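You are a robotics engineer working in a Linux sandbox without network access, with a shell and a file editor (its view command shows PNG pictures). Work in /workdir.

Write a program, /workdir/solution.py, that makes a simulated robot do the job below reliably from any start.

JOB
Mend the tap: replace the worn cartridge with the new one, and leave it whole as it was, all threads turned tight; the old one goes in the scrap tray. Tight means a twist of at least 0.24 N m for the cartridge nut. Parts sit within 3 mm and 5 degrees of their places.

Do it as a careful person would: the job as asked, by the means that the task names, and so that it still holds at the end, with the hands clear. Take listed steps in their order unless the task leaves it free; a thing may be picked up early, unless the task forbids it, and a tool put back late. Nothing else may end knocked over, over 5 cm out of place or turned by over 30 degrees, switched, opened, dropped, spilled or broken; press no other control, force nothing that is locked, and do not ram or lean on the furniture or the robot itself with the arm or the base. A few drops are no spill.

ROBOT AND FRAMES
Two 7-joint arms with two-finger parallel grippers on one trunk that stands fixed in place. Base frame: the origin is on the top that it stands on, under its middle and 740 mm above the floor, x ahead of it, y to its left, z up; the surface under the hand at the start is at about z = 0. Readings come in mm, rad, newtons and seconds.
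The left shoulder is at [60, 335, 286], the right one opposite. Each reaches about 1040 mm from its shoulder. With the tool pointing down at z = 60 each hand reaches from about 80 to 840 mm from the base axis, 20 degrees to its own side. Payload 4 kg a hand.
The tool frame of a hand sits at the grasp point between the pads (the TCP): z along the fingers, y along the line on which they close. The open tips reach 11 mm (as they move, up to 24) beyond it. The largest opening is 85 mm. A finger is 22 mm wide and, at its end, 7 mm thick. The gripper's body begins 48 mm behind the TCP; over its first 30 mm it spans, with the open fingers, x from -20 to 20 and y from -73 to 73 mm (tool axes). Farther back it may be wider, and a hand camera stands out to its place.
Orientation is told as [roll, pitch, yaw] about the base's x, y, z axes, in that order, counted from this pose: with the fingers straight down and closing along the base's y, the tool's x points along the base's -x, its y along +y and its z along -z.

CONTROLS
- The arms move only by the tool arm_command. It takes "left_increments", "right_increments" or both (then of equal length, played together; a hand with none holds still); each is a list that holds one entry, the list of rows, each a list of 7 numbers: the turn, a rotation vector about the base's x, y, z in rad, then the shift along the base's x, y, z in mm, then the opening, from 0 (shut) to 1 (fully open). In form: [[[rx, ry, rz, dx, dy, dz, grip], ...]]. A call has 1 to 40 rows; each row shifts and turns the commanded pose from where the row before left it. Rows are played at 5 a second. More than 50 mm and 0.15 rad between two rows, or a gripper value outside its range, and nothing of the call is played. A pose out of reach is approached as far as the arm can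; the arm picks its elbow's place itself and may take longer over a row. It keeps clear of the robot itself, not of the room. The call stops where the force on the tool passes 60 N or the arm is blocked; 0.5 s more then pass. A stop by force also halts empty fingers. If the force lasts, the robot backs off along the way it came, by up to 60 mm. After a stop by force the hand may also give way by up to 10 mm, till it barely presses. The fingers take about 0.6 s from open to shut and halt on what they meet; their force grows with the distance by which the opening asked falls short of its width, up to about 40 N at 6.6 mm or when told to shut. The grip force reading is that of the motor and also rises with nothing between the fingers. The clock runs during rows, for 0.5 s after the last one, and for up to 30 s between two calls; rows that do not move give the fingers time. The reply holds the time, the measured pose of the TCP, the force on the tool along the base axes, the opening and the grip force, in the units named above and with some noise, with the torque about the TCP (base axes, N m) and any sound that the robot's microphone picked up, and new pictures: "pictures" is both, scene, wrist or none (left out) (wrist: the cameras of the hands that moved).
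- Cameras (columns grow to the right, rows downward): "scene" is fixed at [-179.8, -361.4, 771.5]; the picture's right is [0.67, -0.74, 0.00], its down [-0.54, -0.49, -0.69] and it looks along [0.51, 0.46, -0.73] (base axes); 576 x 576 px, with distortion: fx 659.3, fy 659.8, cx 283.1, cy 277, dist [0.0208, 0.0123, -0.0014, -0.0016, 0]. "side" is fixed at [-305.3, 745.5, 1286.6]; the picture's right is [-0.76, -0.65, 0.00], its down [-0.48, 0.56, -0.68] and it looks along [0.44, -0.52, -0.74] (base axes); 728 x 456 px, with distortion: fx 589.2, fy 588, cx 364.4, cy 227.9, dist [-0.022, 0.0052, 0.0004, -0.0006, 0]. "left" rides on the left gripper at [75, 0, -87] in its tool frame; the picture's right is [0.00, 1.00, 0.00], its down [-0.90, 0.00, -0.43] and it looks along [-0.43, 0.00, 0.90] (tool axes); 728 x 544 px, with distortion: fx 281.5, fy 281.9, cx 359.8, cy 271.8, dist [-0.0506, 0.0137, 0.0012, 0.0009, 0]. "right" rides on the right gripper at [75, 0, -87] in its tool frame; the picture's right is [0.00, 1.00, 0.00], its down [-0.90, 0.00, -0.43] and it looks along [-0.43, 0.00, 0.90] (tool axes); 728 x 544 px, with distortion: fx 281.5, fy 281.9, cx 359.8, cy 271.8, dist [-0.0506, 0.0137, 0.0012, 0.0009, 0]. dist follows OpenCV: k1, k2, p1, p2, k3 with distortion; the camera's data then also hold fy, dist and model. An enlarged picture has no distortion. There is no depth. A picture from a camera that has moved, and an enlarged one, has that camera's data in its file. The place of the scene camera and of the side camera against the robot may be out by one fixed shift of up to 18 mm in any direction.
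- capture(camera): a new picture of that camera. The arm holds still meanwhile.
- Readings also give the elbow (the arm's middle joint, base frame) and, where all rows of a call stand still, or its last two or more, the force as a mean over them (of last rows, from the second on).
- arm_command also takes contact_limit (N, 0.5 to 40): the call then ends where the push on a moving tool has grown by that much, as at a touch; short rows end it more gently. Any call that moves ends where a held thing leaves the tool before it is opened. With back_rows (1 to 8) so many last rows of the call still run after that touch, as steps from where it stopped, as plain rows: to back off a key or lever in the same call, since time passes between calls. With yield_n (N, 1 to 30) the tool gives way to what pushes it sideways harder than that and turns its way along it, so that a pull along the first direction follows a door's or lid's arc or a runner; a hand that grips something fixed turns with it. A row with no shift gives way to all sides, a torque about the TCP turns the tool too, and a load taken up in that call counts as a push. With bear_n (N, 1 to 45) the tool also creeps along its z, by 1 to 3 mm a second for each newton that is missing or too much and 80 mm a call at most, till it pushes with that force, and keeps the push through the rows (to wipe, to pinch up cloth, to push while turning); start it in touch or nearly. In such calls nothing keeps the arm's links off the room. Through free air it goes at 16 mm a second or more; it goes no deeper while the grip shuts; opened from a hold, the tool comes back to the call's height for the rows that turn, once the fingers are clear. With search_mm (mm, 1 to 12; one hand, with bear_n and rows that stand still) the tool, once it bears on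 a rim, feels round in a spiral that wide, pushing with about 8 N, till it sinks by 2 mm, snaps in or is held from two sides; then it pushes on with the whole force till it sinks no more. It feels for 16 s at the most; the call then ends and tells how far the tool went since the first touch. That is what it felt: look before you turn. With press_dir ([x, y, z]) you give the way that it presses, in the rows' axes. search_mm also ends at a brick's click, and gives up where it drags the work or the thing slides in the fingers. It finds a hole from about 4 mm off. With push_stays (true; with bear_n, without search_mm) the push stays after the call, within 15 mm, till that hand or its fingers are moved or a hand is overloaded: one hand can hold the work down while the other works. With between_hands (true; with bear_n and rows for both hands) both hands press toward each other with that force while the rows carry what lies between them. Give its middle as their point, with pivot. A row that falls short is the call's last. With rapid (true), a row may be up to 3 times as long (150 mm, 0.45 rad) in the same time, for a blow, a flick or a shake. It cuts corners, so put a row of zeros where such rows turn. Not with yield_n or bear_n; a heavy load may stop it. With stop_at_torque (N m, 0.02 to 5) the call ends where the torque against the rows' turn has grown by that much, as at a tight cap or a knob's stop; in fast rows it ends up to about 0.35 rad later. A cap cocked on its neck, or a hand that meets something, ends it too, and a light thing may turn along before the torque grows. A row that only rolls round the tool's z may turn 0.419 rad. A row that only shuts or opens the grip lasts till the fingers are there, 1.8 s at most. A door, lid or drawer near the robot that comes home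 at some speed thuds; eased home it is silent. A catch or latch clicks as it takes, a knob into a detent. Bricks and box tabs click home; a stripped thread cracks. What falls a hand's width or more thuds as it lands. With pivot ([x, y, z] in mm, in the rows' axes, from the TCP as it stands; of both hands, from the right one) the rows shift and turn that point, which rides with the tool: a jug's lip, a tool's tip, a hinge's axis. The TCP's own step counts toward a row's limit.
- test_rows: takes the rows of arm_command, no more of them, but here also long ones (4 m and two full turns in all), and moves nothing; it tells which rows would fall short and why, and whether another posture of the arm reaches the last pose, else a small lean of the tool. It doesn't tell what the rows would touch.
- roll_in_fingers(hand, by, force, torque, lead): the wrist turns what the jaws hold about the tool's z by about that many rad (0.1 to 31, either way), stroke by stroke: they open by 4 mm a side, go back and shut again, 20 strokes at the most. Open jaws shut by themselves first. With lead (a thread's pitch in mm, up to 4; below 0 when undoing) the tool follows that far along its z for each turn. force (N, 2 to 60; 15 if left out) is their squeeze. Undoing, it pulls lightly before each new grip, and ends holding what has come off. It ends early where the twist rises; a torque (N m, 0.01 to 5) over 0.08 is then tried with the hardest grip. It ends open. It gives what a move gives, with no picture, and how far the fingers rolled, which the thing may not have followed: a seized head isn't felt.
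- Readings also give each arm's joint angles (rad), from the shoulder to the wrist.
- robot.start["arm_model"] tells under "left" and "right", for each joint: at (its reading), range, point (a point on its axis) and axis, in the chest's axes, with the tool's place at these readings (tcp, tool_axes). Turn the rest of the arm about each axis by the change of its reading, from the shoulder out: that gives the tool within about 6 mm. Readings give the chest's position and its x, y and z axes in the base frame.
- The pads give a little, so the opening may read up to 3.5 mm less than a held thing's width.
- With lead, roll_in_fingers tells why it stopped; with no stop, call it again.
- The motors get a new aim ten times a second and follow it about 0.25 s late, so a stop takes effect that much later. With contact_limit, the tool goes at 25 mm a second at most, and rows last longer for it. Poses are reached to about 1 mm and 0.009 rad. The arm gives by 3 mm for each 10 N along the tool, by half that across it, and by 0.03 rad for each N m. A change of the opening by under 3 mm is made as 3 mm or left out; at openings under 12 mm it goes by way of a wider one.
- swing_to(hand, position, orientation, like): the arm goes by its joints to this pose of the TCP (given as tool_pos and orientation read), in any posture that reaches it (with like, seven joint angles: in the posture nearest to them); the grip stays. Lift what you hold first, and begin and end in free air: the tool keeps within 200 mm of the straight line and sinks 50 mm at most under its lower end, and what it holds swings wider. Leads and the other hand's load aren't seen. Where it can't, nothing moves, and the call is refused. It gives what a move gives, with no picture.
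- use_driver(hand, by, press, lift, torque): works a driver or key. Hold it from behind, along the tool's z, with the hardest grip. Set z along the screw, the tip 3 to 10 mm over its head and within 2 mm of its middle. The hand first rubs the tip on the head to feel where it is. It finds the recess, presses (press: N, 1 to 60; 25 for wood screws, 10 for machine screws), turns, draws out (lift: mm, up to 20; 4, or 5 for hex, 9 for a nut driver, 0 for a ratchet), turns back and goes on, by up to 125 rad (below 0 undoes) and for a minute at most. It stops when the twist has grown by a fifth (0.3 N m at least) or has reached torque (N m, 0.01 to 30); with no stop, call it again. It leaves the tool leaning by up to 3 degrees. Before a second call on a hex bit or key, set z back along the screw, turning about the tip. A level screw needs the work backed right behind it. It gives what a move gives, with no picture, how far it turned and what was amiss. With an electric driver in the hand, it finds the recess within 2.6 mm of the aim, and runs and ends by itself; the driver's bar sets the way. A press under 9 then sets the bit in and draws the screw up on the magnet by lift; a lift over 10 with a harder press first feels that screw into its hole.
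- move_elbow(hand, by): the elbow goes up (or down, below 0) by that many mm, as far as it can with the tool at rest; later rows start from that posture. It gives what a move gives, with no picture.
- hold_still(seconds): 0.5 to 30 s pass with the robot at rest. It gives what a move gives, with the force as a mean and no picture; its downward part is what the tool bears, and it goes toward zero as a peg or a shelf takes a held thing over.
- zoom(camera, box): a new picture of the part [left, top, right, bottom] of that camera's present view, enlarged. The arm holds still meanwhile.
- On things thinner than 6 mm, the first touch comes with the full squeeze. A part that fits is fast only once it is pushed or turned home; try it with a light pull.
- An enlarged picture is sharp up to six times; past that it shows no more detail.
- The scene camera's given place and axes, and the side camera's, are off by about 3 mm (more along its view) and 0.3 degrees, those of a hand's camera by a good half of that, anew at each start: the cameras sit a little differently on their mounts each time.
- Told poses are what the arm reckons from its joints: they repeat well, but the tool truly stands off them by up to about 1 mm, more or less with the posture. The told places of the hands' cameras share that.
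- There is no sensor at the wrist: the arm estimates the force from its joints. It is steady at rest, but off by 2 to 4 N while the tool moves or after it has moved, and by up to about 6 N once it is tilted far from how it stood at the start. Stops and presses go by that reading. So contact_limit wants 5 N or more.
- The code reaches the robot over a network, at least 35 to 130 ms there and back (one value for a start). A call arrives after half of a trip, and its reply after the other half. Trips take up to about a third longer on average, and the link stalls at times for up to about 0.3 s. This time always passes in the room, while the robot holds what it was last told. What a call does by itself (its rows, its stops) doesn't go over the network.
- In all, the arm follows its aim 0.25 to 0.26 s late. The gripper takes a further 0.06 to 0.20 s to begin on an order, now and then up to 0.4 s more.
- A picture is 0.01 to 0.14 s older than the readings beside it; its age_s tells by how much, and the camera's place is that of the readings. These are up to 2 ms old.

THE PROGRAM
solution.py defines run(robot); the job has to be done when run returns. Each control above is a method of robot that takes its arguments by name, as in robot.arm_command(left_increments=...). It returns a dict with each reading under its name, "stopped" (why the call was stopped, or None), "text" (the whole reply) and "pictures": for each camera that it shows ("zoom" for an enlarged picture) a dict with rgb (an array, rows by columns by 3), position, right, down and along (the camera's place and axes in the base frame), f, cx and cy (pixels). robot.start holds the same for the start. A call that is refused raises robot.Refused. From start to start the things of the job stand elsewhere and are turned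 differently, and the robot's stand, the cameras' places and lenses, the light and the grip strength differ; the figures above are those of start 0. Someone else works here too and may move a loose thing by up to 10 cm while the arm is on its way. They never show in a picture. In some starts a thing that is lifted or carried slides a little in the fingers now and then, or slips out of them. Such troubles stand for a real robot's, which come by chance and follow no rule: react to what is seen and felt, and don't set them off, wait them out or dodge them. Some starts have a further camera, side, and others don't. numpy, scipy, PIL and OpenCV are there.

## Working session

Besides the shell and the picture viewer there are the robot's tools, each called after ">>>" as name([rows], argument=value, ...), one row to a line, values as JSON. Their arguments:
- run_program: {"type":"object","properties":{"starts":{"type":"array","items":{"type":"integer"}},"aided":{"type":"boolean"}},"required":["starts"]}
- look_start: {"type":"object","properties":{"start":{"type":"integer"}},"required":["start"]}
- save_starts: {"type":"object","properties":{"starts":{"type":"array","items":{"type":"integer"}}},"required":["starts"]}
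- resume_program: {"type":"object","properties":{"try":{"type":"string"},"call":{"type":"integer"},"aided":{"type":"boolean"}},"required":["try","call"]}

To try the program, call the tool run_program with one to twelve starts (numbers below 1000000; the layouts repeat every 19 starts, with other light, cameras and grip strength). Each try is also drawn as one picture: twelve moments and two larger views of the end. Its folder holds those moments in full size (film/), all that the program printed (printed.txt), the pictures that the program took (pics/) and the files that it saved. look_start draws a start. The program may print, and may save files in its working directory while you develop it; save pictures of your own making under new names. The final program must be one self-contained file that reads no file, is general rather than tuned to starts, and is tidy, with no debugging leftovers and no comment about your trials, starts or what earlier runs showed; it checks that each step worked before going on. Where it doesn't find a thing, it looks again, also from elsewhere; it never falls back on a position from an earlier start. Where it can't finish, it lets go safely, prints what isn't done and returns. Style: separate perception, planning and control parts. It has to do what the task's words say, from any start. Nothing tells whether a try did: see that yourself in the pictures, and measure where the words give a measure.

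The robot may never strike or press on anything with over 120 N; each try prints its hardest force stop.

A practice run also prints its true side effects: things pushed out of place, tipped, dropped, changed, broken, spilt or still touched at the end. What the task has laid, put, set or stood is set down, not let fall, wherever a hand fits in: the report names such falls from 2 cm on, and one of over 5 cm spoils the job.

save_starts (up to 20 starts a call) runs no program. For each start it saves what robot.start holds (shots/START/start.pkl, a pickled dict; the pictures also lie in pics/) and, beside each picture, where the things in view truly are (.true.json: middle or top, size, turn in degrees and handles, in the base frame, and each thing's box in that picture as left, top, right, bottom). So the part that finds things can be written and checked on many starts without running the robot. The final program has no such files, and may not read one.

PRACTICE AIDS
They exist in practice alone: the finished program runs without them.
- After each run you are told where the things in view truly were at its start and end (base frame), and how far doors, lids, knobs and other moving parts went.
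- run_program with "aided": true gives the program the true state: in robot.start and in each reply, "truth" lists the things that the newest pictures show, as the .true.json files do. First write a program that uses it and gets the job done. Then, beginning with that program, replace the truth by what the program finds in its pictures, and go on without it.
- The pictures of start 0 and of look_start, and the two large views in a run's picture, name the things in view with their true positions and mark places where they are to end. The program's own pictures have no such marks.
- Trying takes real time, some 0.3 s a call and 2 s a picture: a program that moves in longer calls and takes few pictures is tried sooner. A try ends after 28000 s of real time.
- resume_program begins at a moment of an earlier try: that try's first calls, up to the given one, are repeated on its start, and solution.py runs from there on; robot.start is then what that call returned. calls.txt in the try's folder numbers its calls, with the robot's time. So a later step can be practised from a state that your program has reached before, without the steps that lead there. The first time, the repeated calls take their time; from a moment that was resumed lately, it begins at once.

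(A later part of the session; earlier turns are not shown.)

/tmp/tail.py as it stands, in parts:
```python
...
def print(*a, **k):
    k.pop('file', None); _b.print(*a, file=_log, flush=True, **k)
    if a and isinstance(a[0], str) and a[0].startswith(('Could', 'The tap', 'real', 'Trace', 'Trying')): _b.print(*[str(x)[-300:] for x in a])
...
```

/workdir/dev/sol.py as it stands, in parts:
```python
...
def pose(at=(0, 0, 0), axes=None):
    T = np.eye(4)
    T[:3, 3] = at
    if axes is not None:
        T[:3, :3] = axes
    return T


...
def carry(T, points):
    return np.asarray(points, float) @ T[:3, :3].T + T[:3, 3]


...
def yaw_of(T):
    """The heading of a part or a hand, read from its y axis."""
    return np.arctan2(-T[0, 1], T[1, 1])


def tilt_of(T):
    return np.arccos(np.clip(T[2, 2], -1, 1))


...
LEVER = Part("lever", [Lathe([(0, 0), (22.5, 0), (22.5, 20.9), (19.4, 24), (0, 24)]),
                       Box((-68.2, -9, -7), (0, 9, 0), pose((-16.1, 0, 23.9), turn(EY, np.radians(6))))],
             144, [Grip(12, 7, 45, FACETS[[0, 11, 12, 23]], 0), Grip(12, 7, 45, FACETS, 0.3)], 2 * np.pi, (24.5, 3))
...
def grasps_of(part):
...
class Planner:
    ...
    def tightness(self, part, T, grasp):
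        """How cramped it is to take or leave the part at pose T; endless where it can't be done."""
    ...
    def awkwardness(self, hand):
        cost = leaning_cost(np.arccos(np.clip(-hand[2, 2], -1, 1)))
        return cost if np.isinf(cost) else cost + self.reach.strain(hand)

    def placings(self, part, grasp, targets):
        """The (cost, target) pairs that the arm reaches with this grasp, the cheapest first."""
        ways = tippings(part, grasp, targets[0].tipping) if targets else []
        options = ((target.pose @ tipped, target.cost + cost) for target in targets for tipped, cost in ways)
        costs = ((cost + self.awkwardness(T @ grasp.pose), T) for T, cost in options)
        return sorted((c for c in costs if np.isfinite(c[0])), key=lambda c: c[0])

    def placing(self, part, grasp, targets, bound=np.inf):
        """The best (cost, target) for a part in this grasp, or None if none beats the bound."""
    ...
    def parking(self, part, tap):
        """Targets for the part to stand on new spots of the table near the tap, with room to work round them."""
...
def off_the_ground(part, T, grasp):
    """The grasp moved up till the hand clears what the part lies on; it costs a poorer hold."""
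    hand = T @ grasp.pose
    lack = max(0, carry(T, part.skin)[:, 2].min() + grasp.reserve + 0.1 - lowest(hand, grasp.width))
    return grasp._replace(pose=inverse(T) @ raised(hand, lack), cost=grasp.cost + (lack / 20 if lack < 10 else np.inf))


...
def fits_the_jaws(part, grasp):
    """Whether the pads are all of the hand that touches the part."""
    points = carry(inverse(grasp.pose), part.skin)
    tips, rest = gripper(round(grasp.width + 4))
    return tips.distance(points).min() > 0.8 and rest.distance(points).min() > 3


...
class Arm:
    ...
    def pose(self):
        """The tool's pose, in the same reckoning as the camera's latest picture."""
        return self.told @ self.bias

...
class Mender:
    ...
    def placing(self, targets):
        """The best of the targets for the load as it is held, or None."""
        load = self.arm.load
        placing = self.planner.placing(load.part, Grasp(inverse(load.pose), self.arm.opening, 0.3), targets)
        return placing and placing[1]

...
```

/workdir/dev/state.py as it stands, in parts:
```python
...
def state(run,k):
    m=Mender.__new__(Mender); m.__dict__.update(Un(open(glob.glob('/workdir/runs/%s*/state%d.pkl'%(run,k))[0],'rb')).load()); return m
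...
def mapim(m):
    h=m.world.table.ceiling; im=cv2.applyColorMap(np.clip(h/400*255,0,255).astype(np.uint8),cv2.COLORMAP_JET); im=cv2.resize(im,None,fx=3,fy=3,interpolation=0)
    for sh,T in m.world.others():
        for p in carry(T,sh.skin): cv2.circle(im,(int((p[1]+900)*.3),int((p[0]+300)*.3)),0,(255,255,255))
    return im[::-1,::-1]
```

View /tmp/m.png

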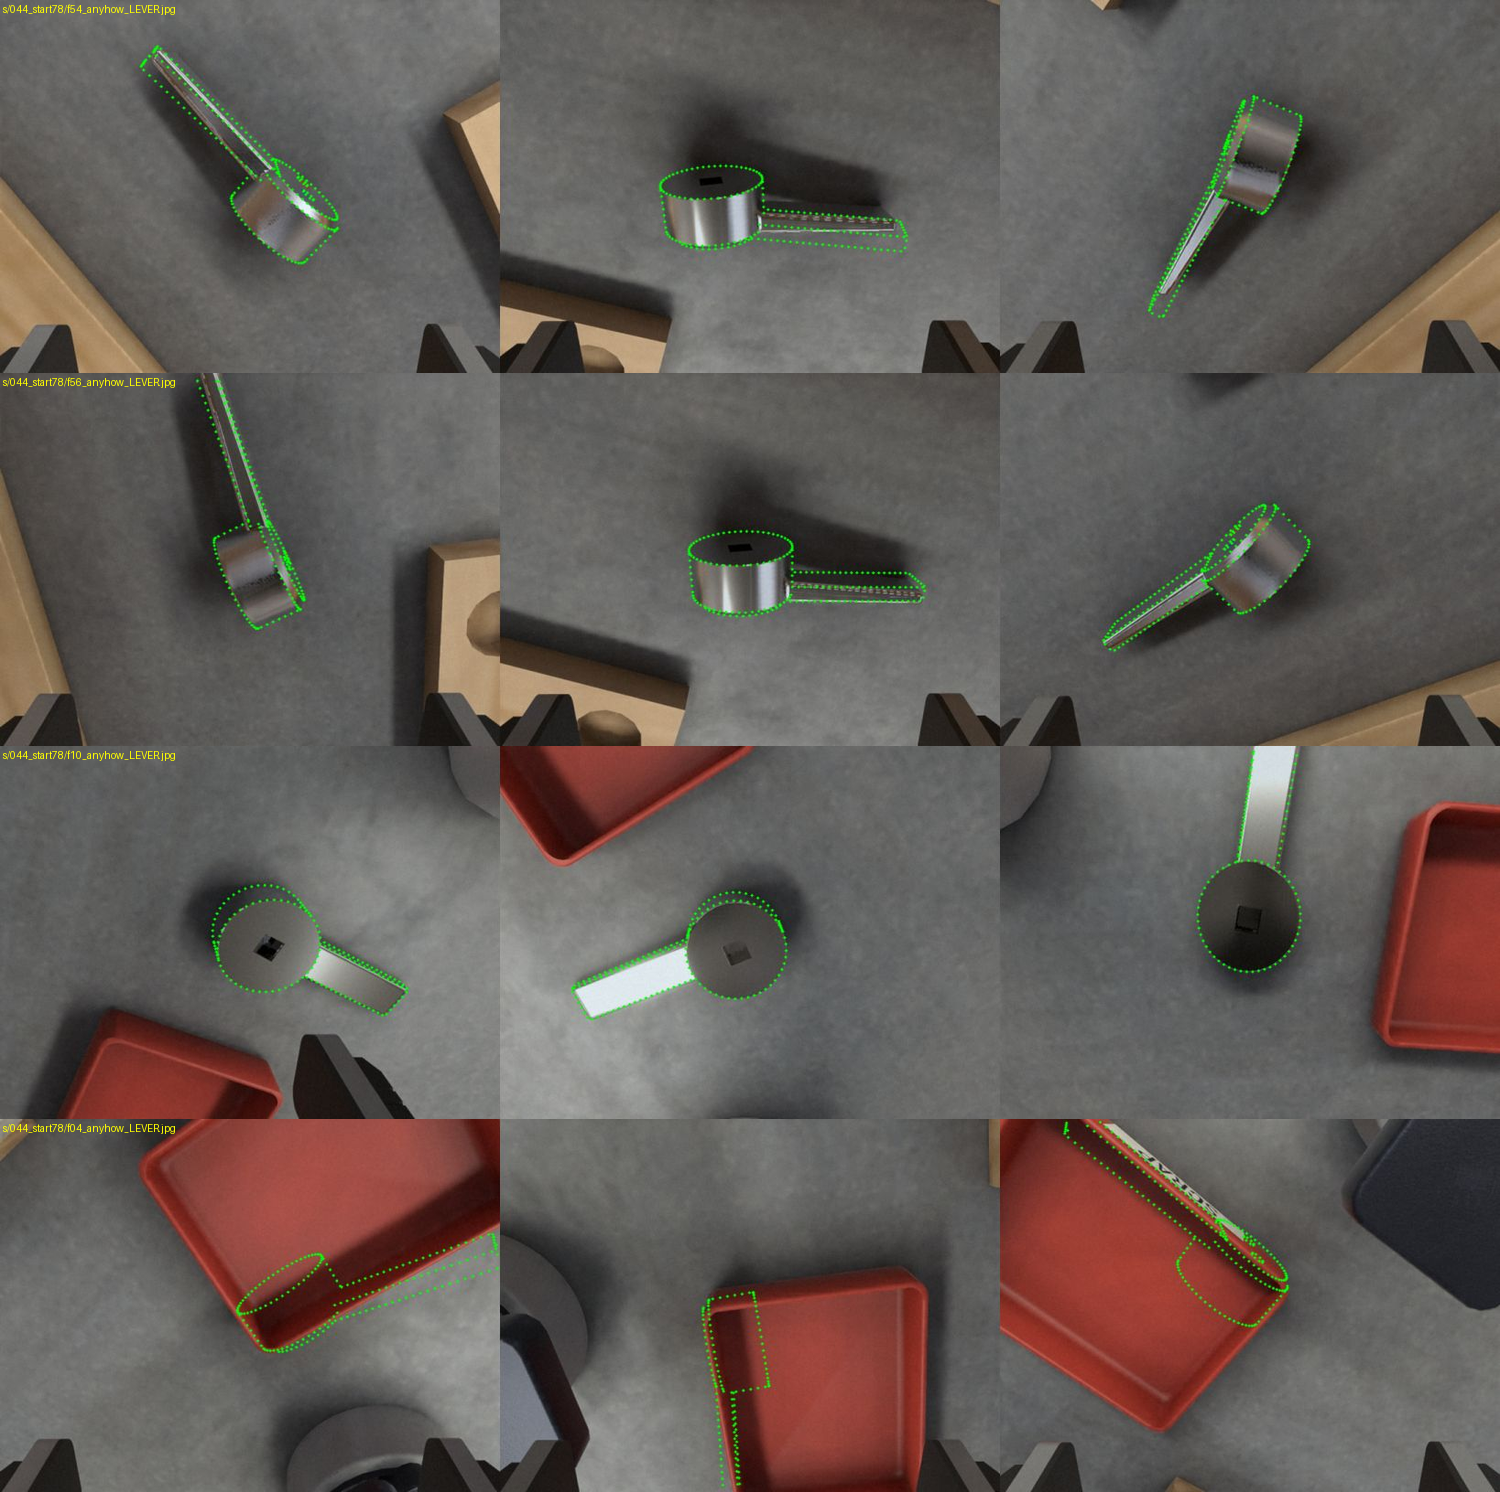

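```bash
cd /workdir && cat src/25_fit.py src/20_view.py
```

```text
# ======================================================================================
# Perception: fitting a shape's edges to pictures
# ======================================================================================

# `support` is the share of the shape's visible edges that the pictures bear out.
Fit = namedtuple("Fit", "pose support")

# How far a fit may stray from where it began: mm along, then rad about, x, y and z.
FREE = (20, 20, 20, 0.3, 0.3, 0.3)
STANDING = (20, 20, 0.01, 1e-4, 1e-4, 0.3)
PINCHED = (20, 0.15, 20, 0.004, 0.3, 0.3)


def seen_edges(view, shape, T, others, spacing):
    """The shape's edge samples, in its own frame and some pixels apart, that the view shows."""
    step = max(round(4 * spacing / view.scale(carry(T, shape.middle))) / 4, 0.75)
    edges = shape.edges(carry(inverse(T), view.eye), step)
    points = carry(T, edges[:, :3])
    keep = view.shows(view.project(points), 4) & (shape.distance(edges[:, :3]) > -0.3)
    edges, points = edges[keep], points[keep]
    return edges[~view.hidden(points, [(shape, T), *others])]


def edge_pixels(view, edges, T):
    """Where the edge samples lie in the picture, and which way they run there."""
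    points = carry(T, edges[:, :3])
    pixels = view.project(points)
    return pixels, unit(view.project(points + 0.1 * edges[:, 3:] @ T[:3, :3].T) - pixels)


def contrast(a, b):
    return norm(a - b) / (0.5 * norm(a + b) + 60)


def match_edges(view, edges, T, reach):
    """For each edge sample the nearest clear edge within reach mm: place, normal and weight."""
    pixels, along = edge_pixels(view, edges, T)
    across = along[:, ::-1] * (1, -1)
    span = max(reach * view.scale(carry(T, edges[:, :3].mean(0))), 2.5)
    offsets = np.linspace(-span, span, 25)
    blur = max(1.0, span / 7)
    places = pixels[:, None] + across[:, None] * offsets[:, None]

    def change(way):
        return contrast(*(sample(view.blurred(blur), places + s * blur * way[:, None]) for s in (1, -1)))

    sharp = np.maximum(change(across) - 0.7 * change(along), 0)
    inner = sharp[:, 1:-1]
    peaks = (inner >= sharp[:, :-2]) & (inner >= sharp[:, 2:])
    merit = peaks * np.sqrt(np.minimum(inner, 0.3)) * np.exp(-(offsets[1:-1] / span) ** 2)
    rows, best = np.arange(len(sharp)), merit.argmax(1) + 1
    a, b, c = (sharp[rows, best + k] for k in (-1, 0, 1))
    fine = np.clip(0.5 * (a - c) / np.minimum(a - 2 * b + c, -1e-6), -0.5, 0.5)
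    found = pixels + across * (offsets[best] + fine * (offsets[1] - offsets[0]))[:, None]
    return found, across, np.clip((b - 0.012) / 0.05, 0, 1) * (merit.max(1) > 0)


def edge_gaps(shape, T, views, others, reach):
    """Rows of edge point, gap in mm, the gap's slope along x, y and z, weight and mm per pixel."""
    rows = [np.zeros((0, 9))]
    for view in views:
        edges = seen_edges(view, shape, T, others, 6)
        if len(edges):
            found, across, weight = match_edges(view, edges, T, reach)
            points = carry(T, edges[:, :3])
            grain = 1 / view.scale(points.mean(0))
            gaps = [np.sum((view.project(points + d) - found) * across, 1) * grain for d in (0, EX, EY, EZ)]
            rows.append(np.column_stack([points, gaps[0], *(g - gaps[0] for g in gaps[1:]), weight,
                                         np.full(len(points), grain)]))
    return np.split(np.vstack(rows), [3, 4, 7, 8], axis=1)


def refine(shape, start, views, others, leeway, axes, reach):
    """Robust Gauss-Newton on the gaps between the shape's edges and those in the pictures."""
    T = start
    to_leeway = np.kron(np.eye(2), axes.T) / np.array(leeway)[:, None]
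    stiffness = to_leeway.T @ to_leeway
    for reach in np.geomspace(reach, 0.9, 5):
        points, gap, slope, weight, grain = edge_gaps(shape, T, views, others, reach)
        pivot = carry(T, shape.pivot)
        jacobian = np.hstack([slope, np.cross(points - pivot, slope)])
        strayed = np.r_[pivot - carry(start, shape.pivot), rotation_between(start, T)][:, None]
        step = np.zeros((6, 1))
        for _ in range(4):
            trust = weight / (1 + ((gap + jacobian @ step) / np.maximum(0.3 * reach, grain)) ** 2)
            step = -np.linalg.solve(jacobian.T @ (trust * jacobian) + stiffness,
                                    jacobian.T @ (trust * gap) + stiffness @ strayed)
        T = nudged(T, pivot, step[:3, 0], step[3:, 0])
    _, gap, _, weight, grain = edge_gaps(shape, T, views, others, 1.2)
    borne = weight * np.exp(-(gap / np.maximum(0.45, 1.2 * grain)) ** 2)
    return Fit(T, borne.sum() / (len(borne) + 15))


def edge_maps(view, shrink):
    """The shrunk picture's edge strength for eight directions of an edge, less the clutter."""
    small = cv2.resize(view.rgb, None, fx=shrink, fy=shrink, interpolation=cv2.INTER_AREA)
    small = cv2.GaussianBlur(small, (0, 0), 0.8)
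    gx, gy = cv2.Sobel(small, -1, 1, 0) / 4, cv2.Sobel(small, -1, 0, 1) / 4
    across = [norm(gy * np.cos(a) - gx * np.sin(a)) / (norm(small) + 60) for a in np.arange(8) * np.pi / 8]
    maps = [np.clip((across[k] - 0.7 * across[k - 4] - 0.01) / 0.1, 0, 1) for k in range(8)]
    maps = np.array([cv2.GaussianBlur(cv2.dilate(m, disc(1)), (0, 0), 0.7) for m in maps])
    return maps - cv2.GaussianBlur(maps.mean(0), (0, 0), 5)


def best_starts(shape, starts, shifts, views, grain):
    """Tries each start at each of the shifts, `grain` mm apart; gives the poses, best first."""
    middle = carry(starts[0], shape.middle)
    shrinks = [min(1.0, 2.2 / (grain * view.scale(middle))) for view in views]
    maps = [edge_maps(view, shrink) for view, shrink in zip(views, shrinks)]
    ranked = []
    for T in starts:
        total, count = np.zeros(len(shifts)), 10
        middle = carry(T, shape.middle)
        for view, shrink, strength in zip(views, shrinks, maps):
            pixels, along = edge_pixels(view, seen_edges(view, shape, T, [], 3.5 / shrink), T)
            bins = np.round(np.arctan2(along[:, 1], along[:, 0]) * 8 / np.pi).astype(int) % 8
            moves = view.project(middle + shifts) - view.project(middle)
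            growth = view.scale(middle + shifts) / view.scale(middle)
            centre = view.project(middle)
            places = (centre + (pixels - centre) * growth[:, None, None] + moves[:, None] + 0.5) * shrink
            u, v = (np.clip(places[..., k].astype(int), 0, strength.shape[2 - k] - 1) for k in (0, 1))
            total += strength[bins, v, u].sum(1)
            count += len(pixels)
        ranked.append((total.max() / count, shifted(T, shifts[total.argmax()])))
    return [T for _, T in sorted(ranked, key=lambda r: -r[0])]


def spun_to_dots(part, T, views, others):
    """The pose turned about its own axis so that its dots lie on the red and the blue one."""
    spins = [T @ upright((0, 0, 0), a) for a in np.radians(np.arange(0, 360, 4))]
    dots = np.array([carry(S, part.dots) for S in spins])
    score = np.zeros(len(spins))
    for view in views:
        for k, colour in enumerate(("red", "blue")):
            size = 1.2 * view.scale(dots[0, k])
            tint = cv2.GaussianBlur(np.clip(view.tint(colour), 0, 1), (0, 0), max(size, 0.5))
            score += sample(tint, view.project(dots[:, k])) * ~view.hidden(dots[:, k], [(part, T), *others])
    return spins[score.argmax()] if score.max() > 0.15 else T


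def locate(shape, starts, shifts, views, others, leeway, grain=1.5, axes=np.eye(3), tries=3):
    """The best fit of the shape from among the starts and their shifts."""
    starts = best_starts(shape, starts, shifts, views, grain)[:tries]
    best = max((refine(shape, T, views, others, leeway, axes, 1.5 * grain) for T in starts),
               key=lambda fit: fit.support)
    if shape in (NEW, WORN):
        return refine(shape, spun_to_dots(shape, best.pose, views, others), views, others, leeway, axes, 1.5)
    return best


def better(unmoved, moved):
    return moved if moved.support > unmoved.support + 0.02 else unmoved


def spins_of(part, step):
    """Enough turns about its axis to cover all looks of the part."""
    return np.arange(0, part.period - 1e-6, step) if part.period else np.zeros(1)


def locate_standing(part, T, views, others, reach=9):
    """Fits a part that stands upright near pose T, at any turn."""
    starts = [T @ upright((0, 0, 0), a) for a in spins_of(part, 0.2 if part is not LEVER else 0.09)]
    shifts = lattice(ticks_within(reach, 1.5), ticks_within(reach, 1.5), [0])
    return better(refine(part, T, views, others, STANDING, np.eye(3), 1.5),
                  locate(part, starts, shifts, views, others, STANDING))


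def locate_near(part, T, views, others):
    """Fits a part that lies about at pose T, however it may lean."""
    return better(refine(part, T, views, others, FREE, np.eye(3), 1.5),
                  locate(part, [T], lattice(*[ticks_within(4.5, 1.5)] * 3), views, others, FREE))


def locate_held(part, T, view):
    """Fits a part between the pads, where it may have slid and swung from pose T."""
    axes = view.hand[:3, :3]
    pinch = carry(view.hand, (0, 0, tip_reach(view.opening) - 7))
    spins = np.radians({LEVER: [0, -6, 6], NUT: [0, -15, 15, 30]}.get(part, [0]))
    starts = [nudged(T @ upright((0, 0, 0), spin), pinch, 0, axes[:, 1] * swing)
              for swing in np.radians([0, -5, 5, -10, 10, -16, 16, -23, 23, -30, 30]) for spin in spins]
    shifts = lattice(ticks_within(9, 1.5), [0], ticks_within(9, 1.5)) @ axes.T
    T, support = better(refine(part, T, [view], [], PINCHED, axes, 1.5),
                        locate(part, starts, shifts, [view], [], PINCHED, axes=axes))
    if view.opening < STEM + 2:  # the pads lie flat on the square stem, and may hide the dots
        T = T @ upright((0, 0, 0), wrap(yaw_of(inverse(T) @ view.hand), np.pi / 2))
    return Fit(T, support)


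def locate_anyhow(part, spot, levels, views, others):
    """Fits a part that lies in any way near the spot, its lowest point on one of the levels."""
    shifts = lattice(ticks_within(24, 3), ticks_within(24, 3), np.subtract(levels, np.mean(levels)))
    best = Fit(None, 0)
    for tilts in ((0, 13), (28, 46, 68, 90), (112, 135, 160, 180)):
        starts = []
        for tilt in np.radians(tilts):
            for way in np.linspace(0, 2 * np.pi, max(1, round(20 * np.sin(tilt))), endpoint=False):
                for spin in spins_of(part, 0.3 if part is LEVER else 0.5):
                    axes = turn(EZ, way) @ turn(EY, tilt) @ turn(EZ, spin)
                    foot = np.mean(levels) - (part.skin @ axes[2]).min()
                    starts.append(pose(np.r_[spot[:2] - (axes @ part.pivot)[:2], foot], axes))
        fit = locate(part, starts, shifts, views, others, FREE, grain=3, tries=5)
        best = max(best, fit, key=lambda fit: fit.support)
        if best.support > 0.55:
            break
    return best


# ======================================================================================
# Perception: pictures
# ======================================================================================

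MOUNT = pose((75, 0, -87), np.array([[0, -0.9025, -0.4307], [1, 0, 0], [0, -0.4307, 0.9025]]))


class Camera:
    """A pinhole camera with lens distortion, at the place that a picture tells.
    `slant` is how it truly sits on its mount."""

    def __init__(self, picture, slant):
        axes = np.stack([picture[k] for k in ("right", "down", "along")], 1)
        self.told = pose(picture["position"], Rotation.from_matrix(axes).as_matrix())
        self.height, self.width = picture["rgb"].shape[:2]
        self.f = picture["f"]
        self.matrix = np.array([[self.f, 0, picture["cx"]], [0, picture.get("fy", self.f), picture["cy"]],
                                [0, 0, 1]], float)
        self.dist = np.asarray(picture.get("dist", np.zeros(5)), float)
        self.place(self.told @ slant)

    def place(self, T):
        self.eye, self.axes = T[:3, 3], T[:3, :3]

    def project(self, points):
        p = (np.asarray(points, float) - self.eye) @ self.axes
        depth = np.maximum(p[..., 2], 1e-3)
        x, y = np.clip(p[..., 0] / depth, -3, 3), np.clip(p[..., 1] / depth, -3, 3)
        k1, k2, p1, p2 = self.dist[:4]
        r2 = x * x + y * y
        gain = 1 + k1 * r2 + k2 * r2 * r2
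        bent = np.stack([x * gain + 2 * p1 * x * y + p2 * (r2 + 2 * x * x),
                         y * gain + p1 * (r2 + 2 * y * y) + 2 * p2 * x * y], -1)
        return bent * np.diag(self.matrix)[:2] + self.matrix[:2, 2]

    def rays(self, pixels):
        flat = cv2.undistortPoints(np.asarray(pixels, float).reshape(-1, 1, 2), self.matrix, self.dist)[:, 0]
        return unit(np.c_[flat, np.ones(len(flat))]) @ self.axes.T

    def on_level(self, pixels, z):
        rays = self.rays(pixels)
        return self.eye + rays * ((z - self.eye[2]) / np.minimum(rays[:, 2], -1e-3))[:, None]

    def scale(self, point):
        """Pixels per mm at that point."""
        return self.f / np.maximum((point - self.eye) @ self.axes[:, 2], 1.0)

    def shows(self, pixels, margin=2):
        u, v = pixels[..., 0], pixels[..., 1]
        return (u >= margin) & (v >= margin) & (u < self.width - margin) & (v < self.height - margin)

    def box_round(self, point, radius):
        """The part of the picture to enlarge for a ball of that radius."""
        size = np.array([self.width, self.height])
        half = size * np.clip(radius * self.scale(point) / self.height, 1 / 12, 1 / 2)
        middle = np.clip(self.project(point), half, size - half)
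        return [int(round(c)) for c in (*(middle - half), *(middle + half))]


class View(Camera):
    """A picture. `balance` makes the table's colour grey; `opening` is given for a hand's camera."""

    def __init__(self, picture, slant, balance=1.0, opening=None):
        super().__init__(picture, slant)
        self.rgb = (np.asarray(picture["rgb"]) * balance).astype(np.float32)
        self.hand, self.opening = self.told @ inverse(MOUNT), opening
        self.fingers = [] if opening is None else [(s, self.hand) for s in gripper(round(opening))]
        self.blurs = {}

    def blurred(self, sigma):
        sigma = 0.7 * 1.5 ** max(0, round(np.log(sigma / 0.7) / np.log(1.5)))
        if sigma not in self.blurs:
            self.blurs[sigma] = cv2.GaussianBlur(self.rgb, (0, 0), sigma)
        return self.blurs[sigma]

    def tint(self, colour):
        """How strongly each pixel shows the colour, from about 0 for grey to 1."""
        r, g, b = cv2.split(self.blurred(0.7))
        excess = {"red": r - 2 * g + np.minimum(g, b), "blue": b - np.maximum(r, g),
                  "wood": np.minimum(r - b, 3 * (g - b))}[colour]
        return excess / (np.maximum(r, b) + 25)

    def hidden(self, points, things):
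        """Which points lie behind one of the (shape, pose) things or behind the own hand."""
        return screened(points, self.eye, [*things, *self.fingers])

    def silhouette(self, things, margin):
        """A mask of the things' solids, widened by so many pixels."""
        mask = np.zeros((self.height, self.width), np.uint8)
        for shape, T in things:
            for solid in shape.solids:
                points = carry(T, solid.skin(15.0))
                points = points[(points - self.eye) @ self.axes[:, 2] > 15]
                if len(points) > 2:
                    outline = np.clip(self.project(points), -2000, 3000).astype(np.int32)
                    cv2.fillConvexPoly(mask, cv2.convexHull(outline), 1)
        return cv2.dilate(mask, disc(margin)) > 0


def disc(radius):
    return cv2.getStructuringElement(cv2.MORPH_ELLIPSE, (2 * int(radius) + 1,) * 2)


def screened(points, eye, things):
    """Which points the (shape, pose) things hide from the eye."""
    toward = unit(eye - points)
    hidden = np.zeros(len(points), bool)
    for shape, T in things:
        gap = carry(T, shape.middle) - points
        aside = gap - toward * np.maximum(np.sum(gap * toward, 1), 0)[:, None]
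        live = np.flatnonzero((norm(aside) < shape.radius) & ~hidden)
        if len(live):
            to_own = inverse(T)
            hidden[live] = shape.blocks(carry(to_own, points[live]), carry(to_own, eye - 30 * toward[live]))
    return hidden


def sample(image, pixels):
    """The image's values at these places (an array of two or three axes, the last u and v)."""
    grid = np.asarray(pixels, np.float32).reshape(len(pixels), -1, 2)
    values = cv2.remap(image, grid[..., 0], grid[..., 1], cv2.INTER_LINEAR, borderMode=cv2.BORDER_REPLICATE)
    return values.reshape(np.shape(pixels)[:-1] + image.shape[2:])


def patches(mask, least):
    """The pixel lists of the mask's connected patches, the largest first."""
    count, labels, stats, _ = cv2.connectedComponentsWithStats(mask.astype(np.uint8), connectivity=4)
    areas = stats[:, cv2.CC_STAT_AREA]
    return [np.argwhere(labels == i)[:, ::-1] for i in sorted(range(1, count), key=lambda i: -areas[i])[:60]
            if areas[i] >= least]


def steepness(view, blur):
    """By what share the colour changes from pixel to pixel."""
    logs = np.log(view.blurred(blur) + 12)
    return np.hypot(cv2.Sobel(logs, -1, 1, 0), cv2.Sobel(logs, -1, 0, 1)).max(-1) / 8


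def bare_table(view):
    """A mask of the empty table top: the large, calm stretches of one grey."""
    logs = np.log(view.blurred(1.5) + 12)
    light = logs.mean(-1)
    hue = logs - light[..., None]
    calm = patches(cv2.erode((steepness(view, 1.5) < 0.022).astype(np.uint8), disc(2)), 2500)
    looks = [(p, np.median(light[p[:, 1], p[:, 0]]), np.median(hue[p[:, 1], p[:, 0]], 0)) for p in calm]
    looks = [(p, lit, tone) for p, lit, tone in looks if lit > np.log(55) and np.abs(tone).max() < 0.2]
    mask = np.zeros(light.shape, np.uint8)
    if looks:
        _, table_light, table_tone = looks[0]
        for p, lit, tone in looks:
            if abs(lit - table_light) < 0.25 and np.abs(tone - table_tone).max() < 0.04:
                mask[p[:, 1], p[:, 0]] = 1
        mask &= np.abs(hue - table_tone).max(-1) < 0.09
    return cv2.dilate(cv2.erode(mask, disc(2)), disc(4)) > 0


def ground_heights(view):
    """For each pixel the height of what it shows, where that is the bare table or a board of
    pale wood lying on it; endless elsewhere."""
    bare, red = bare_table(view), view.blurred(1.5)[..., 0]
    boards = np.zeros(bare.shape, np.uint8)
    if bare.any():
        beside = cv2.dilate(bare.astype(np.uint8), disc(12))
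        for u, v in (patch.T for patch in patches((view.tint("wood") > 0.22) & (red > np.median(red[bare])), 1500)):
            boards[v, u] = beside[v, u].mean() > 0.05
    boards = cv2.morphologyEx(boards | bare, cv2.MORPH_CLOSE, disc(10)) & cv2.dilate(boards, disc(20))
    return np.where(bare, 0, np.where(boards, BOARD_HEIGHT, np.inf))


def paper(view):
    """For each pixel, from 1 to -1, whether it shows pale paper or something else; 0 on the own hand."""
    red, bare = view.blurred(1.5)[..., 0], bare_table(view)
    pale = (red > 0.8 * np.median(red[bare] if bare.any() else red)) & (view.tint("wood") < 0.24) & ~bare
    verdict = np.where(cv2.morphologyEx(pale.astype(np.uint8), cv2.MORPH_CLOSE, disc(3)), 1, -1)
    verdict = np.pad((verdict * ~view.silhouette(view.fingers, 3))[1:-1, 1:-1], 1)
    return verdict.astype(np.float32)


def white_balance(picture):
    view = View(picture, pose())
    table = view.rgb[bare_table(view)]
    grey = np.median(table, 0) if len(table) else np.ones(3)
    return grey.mean() / grey
```

```bash
cd /workdir && cat dev/replay.py; cat > /tmp/t3.py <<'EOF'
import sys; sys.path.insert(0,'/workdir/dev')
from state import *
m=state('044_start78',7); pl=m.planner; m.arm.reach.barred=[]
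T=m.world.places[LEVER]; spots=pl.parking(LEVER,m.tap)
print(sorted({(round(t.pose[0,3]),round(t.pose[1,3]),round(t.cost,1)) for t in spots},key=lambda x:x[2]))
for g in grasps_of(LEVER):
    if g.reserve>2 and (T@g.pose)[2,2]<-0.3 and g.pitch<2.7:
        g=off_the_ground(LEVER,T,g)
        if np.isfinite(g.cost+pl.awkwardness(T@g.pose)) and fits_the_jaws(LEVER,g) and np.isfinite(pl.tightness(LEVER,T,g)):
            p=pl.placing(LEVER,g,spots)
            print('p%.0f yaw %.0f cam %.2f'%(np.degrees(g.pitch),np.degrees(yaw_of(g.pose)),(T@g.pose)[2,0]),len(pl.placings(LEVER,g,spots)),p and 'cost %.1f tilt %.0f pivot %.0f'%(p[0],np.degrees(tilt_of(p[1])),carry(p[1],LEVER.pivot)[2]))
cv2.imwrite('/tmp/m.png',mapim(m))
EOF
python3 /tmp/t3.py
```

```text
import sys,time,glob,pickle; sys.path[:0]=['/workdir/dev','/workdir']
import numpy as np,cv2,sol
from sol import *; from mont import mont
sol.FOOT0,sol.FOOT1=ARM_FEET
np.set_printoptions(precision=2,suppress=True,linewidth=200)
def P(T): return '(%.2f %.2f %.2f|y%.1f t%.1f)' % (*T[:3,3], np.degrees(yaw_of(T)), np.degrees(tilt_of(T)))
def rec(run,n):
    d=pickle.load(open(glob.glob('/workdir/runs/%03d_*/f%02d.pkl'%(run,n))[0],'rb'))
    d['views']=[View(dict(v['picture'],rgb=cv2.imdecode(v['jpg'],1)),v['slant'],v['balance'],v['opening']) for v in d['views']]
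    d['shape']=getattr(sol,d['part']); d['others']=[(getattr(sol,k),T) for k,T in d['others']]
    return d
def redo(d):
    f=getattr(sol,d['fn'])
    if d['fn']=='locate_held': return f(d['shape'],*d['args'],d['views'][0])
    return f(d['shape'],*d['args'],d['views'],d['others'])
def draw(view,shape,T,others=(),sp=9):
    im=np.ascontiguousarray(np.clip(view.rgb,0,255).astype(np.uint8))
    e=seen_edges(view,shape,T,others,sp)
    for u,v in view.project(carry(T,e[:,:3])): cv2.circle(im,(int(u*8),int(v*8)),11,(0,255,0),-1,cv2.LINE_AA,3)
    return im
def dims(cases,make,d0,reaches=(1.5,1,.8,.7,.7)):
    """cases: list of [views,T,others,free(6 flags)]; joint fit of dims and poses"""
    d=np.array(d0,float)
    for reach in reaches:
        Js=[];rs=[];ws=[]; sh=make(d); alts=[make(d+1e-4*e) for e in np.eye(len(d))]
        for ci,(views,T,others,free) in enumerate(cases):
            for v in views:
                eye=carry(inverse(T),v.eye); E=sh.edges(eye,1.0); Pts=carry(T,E[:,:3])
                keep=v.shows(v.project(Pts),4)&(sh.distance(E[:,:3])>-.3)&~v.hidden(Pts,[(sh,T),*others])
                if keep.sum()<3: continue
                f,n,w=match_edges(v,E[keep],T,reach); s=v.scale(Pts.mean(0))
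                res=lambda Q:np.sum((v.project(Q[keep])-f)*n,1)/s
                r0=res(Pts); J=np.zeros((len(r0),len(d)+6*len(cases)))
                for k,a in enumerate(alts):
                    E2=a.edges(eye,1.0)
                    if len(E2)==len(E): J[:,k]=(res(carry(T,E2[:,:3]))-r0)*1e4
                g=np.stack([(res(Pts+.01*e)-r0)*100 for e in np.eye(3)],1)
                J[:,len(d)+6*ci:len(d)+6*ci+6]=np.hstack([g,np.cross(Pts[keep]-T[:3,3],g)/20])*free
                Js.append(J); rs.append(r0); ws.append(w/(1+(r0/.2)**2))
        J,r,W=np.vstack(Js),np.concatenate(rs),np.concatenate(ws)
        x=-np.linalg.solve(J.T@(J*W[:,None])+np.eye(J.shape[1])*.3,J.T@(r*W)); d+=x[:len(d)]
        for ci,c in enumerate(cases):
            y=x[len(d)+6*ci:][:6]; c[1]=nudged(c[1],c[1][:3,3],y[:3],y[3:]/20)
    print(d,'rms %.3f'%np.sqrt((W*r*r).sum()/W.sum()),[P(c[1]) for c in cases]); return make(d)
[(479, -260, np.float64(2.3)), (499, -200, np.float64(2.7)), (479, -320, np.float64(2.8)), (419, -260, np.float64(3.2)), (499, -140, np.float64(3.2)), (159, 120, np.float64(3.7)), (519, -80, np.float64(3.8)), (499, -380, np.float64(3.9))]
p135 yaw 8 cam -0.74 132 cost 37.9 tilt 76 pivot 81
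p150 yaw 8 cam -0.54 136 cost 52.6 tilt 91 pivot 85
p129 yaw 8 cam -0.81 130 cost 32.5 tilt 70 pivot 77
p135 yaw -8 cam -0.75 127 cost 37.4 tilt 76 pivot 81
p150 yaw -8 cam -0.55 129 cost 52.6 tilt 91 pivot 85
p129 yaw -8 cam -0.81 124 cost 31.3 tilt 70 pivot 77
p135 yaw 8 cam -0.74 132 cost 37.9 tilt 76 pivot 81
p150 yaw 8 cam -0.54 136 cost 52.6 tilt 91 pivot 85
p129 yaw 8 cam -0.81 130 cost 32.5 tilt 70 pivot 77
p150 yaw -142 cam -0.47 101 cost 49.5 tilt 86 pivot 23
p135 yaw -53 cam -0.74 68 cost 46.0 tilt 83 pivot 57
p150 yaw -53 cam -0.54 67 cost 61.1 tilt 98 pivot 60
p129 yaw -53 cam -0.81 67 cost 39.9 tilt 77 pivot 55
p135 yaw -38 cam -0.75 92 cost 33.1 tilt 71 pivot 66
p150 yaw -38 cam -0.55 93 cost 52.6 tilt 91 pivot 73
p150 yaw -22 cam -0.55 105 cost 52.8 tilt 91 pivot 82
p135 yaw -8 cam -0.75 127 cost 37.4 tilt 76 pivot 81
p150 yaw -8 cam -0.55 129 cost 52.6 tilt 91 pivot 85
p129 yaw -8 cam -0.81 124 cost 31.3 tilt 70 pivot 77
```

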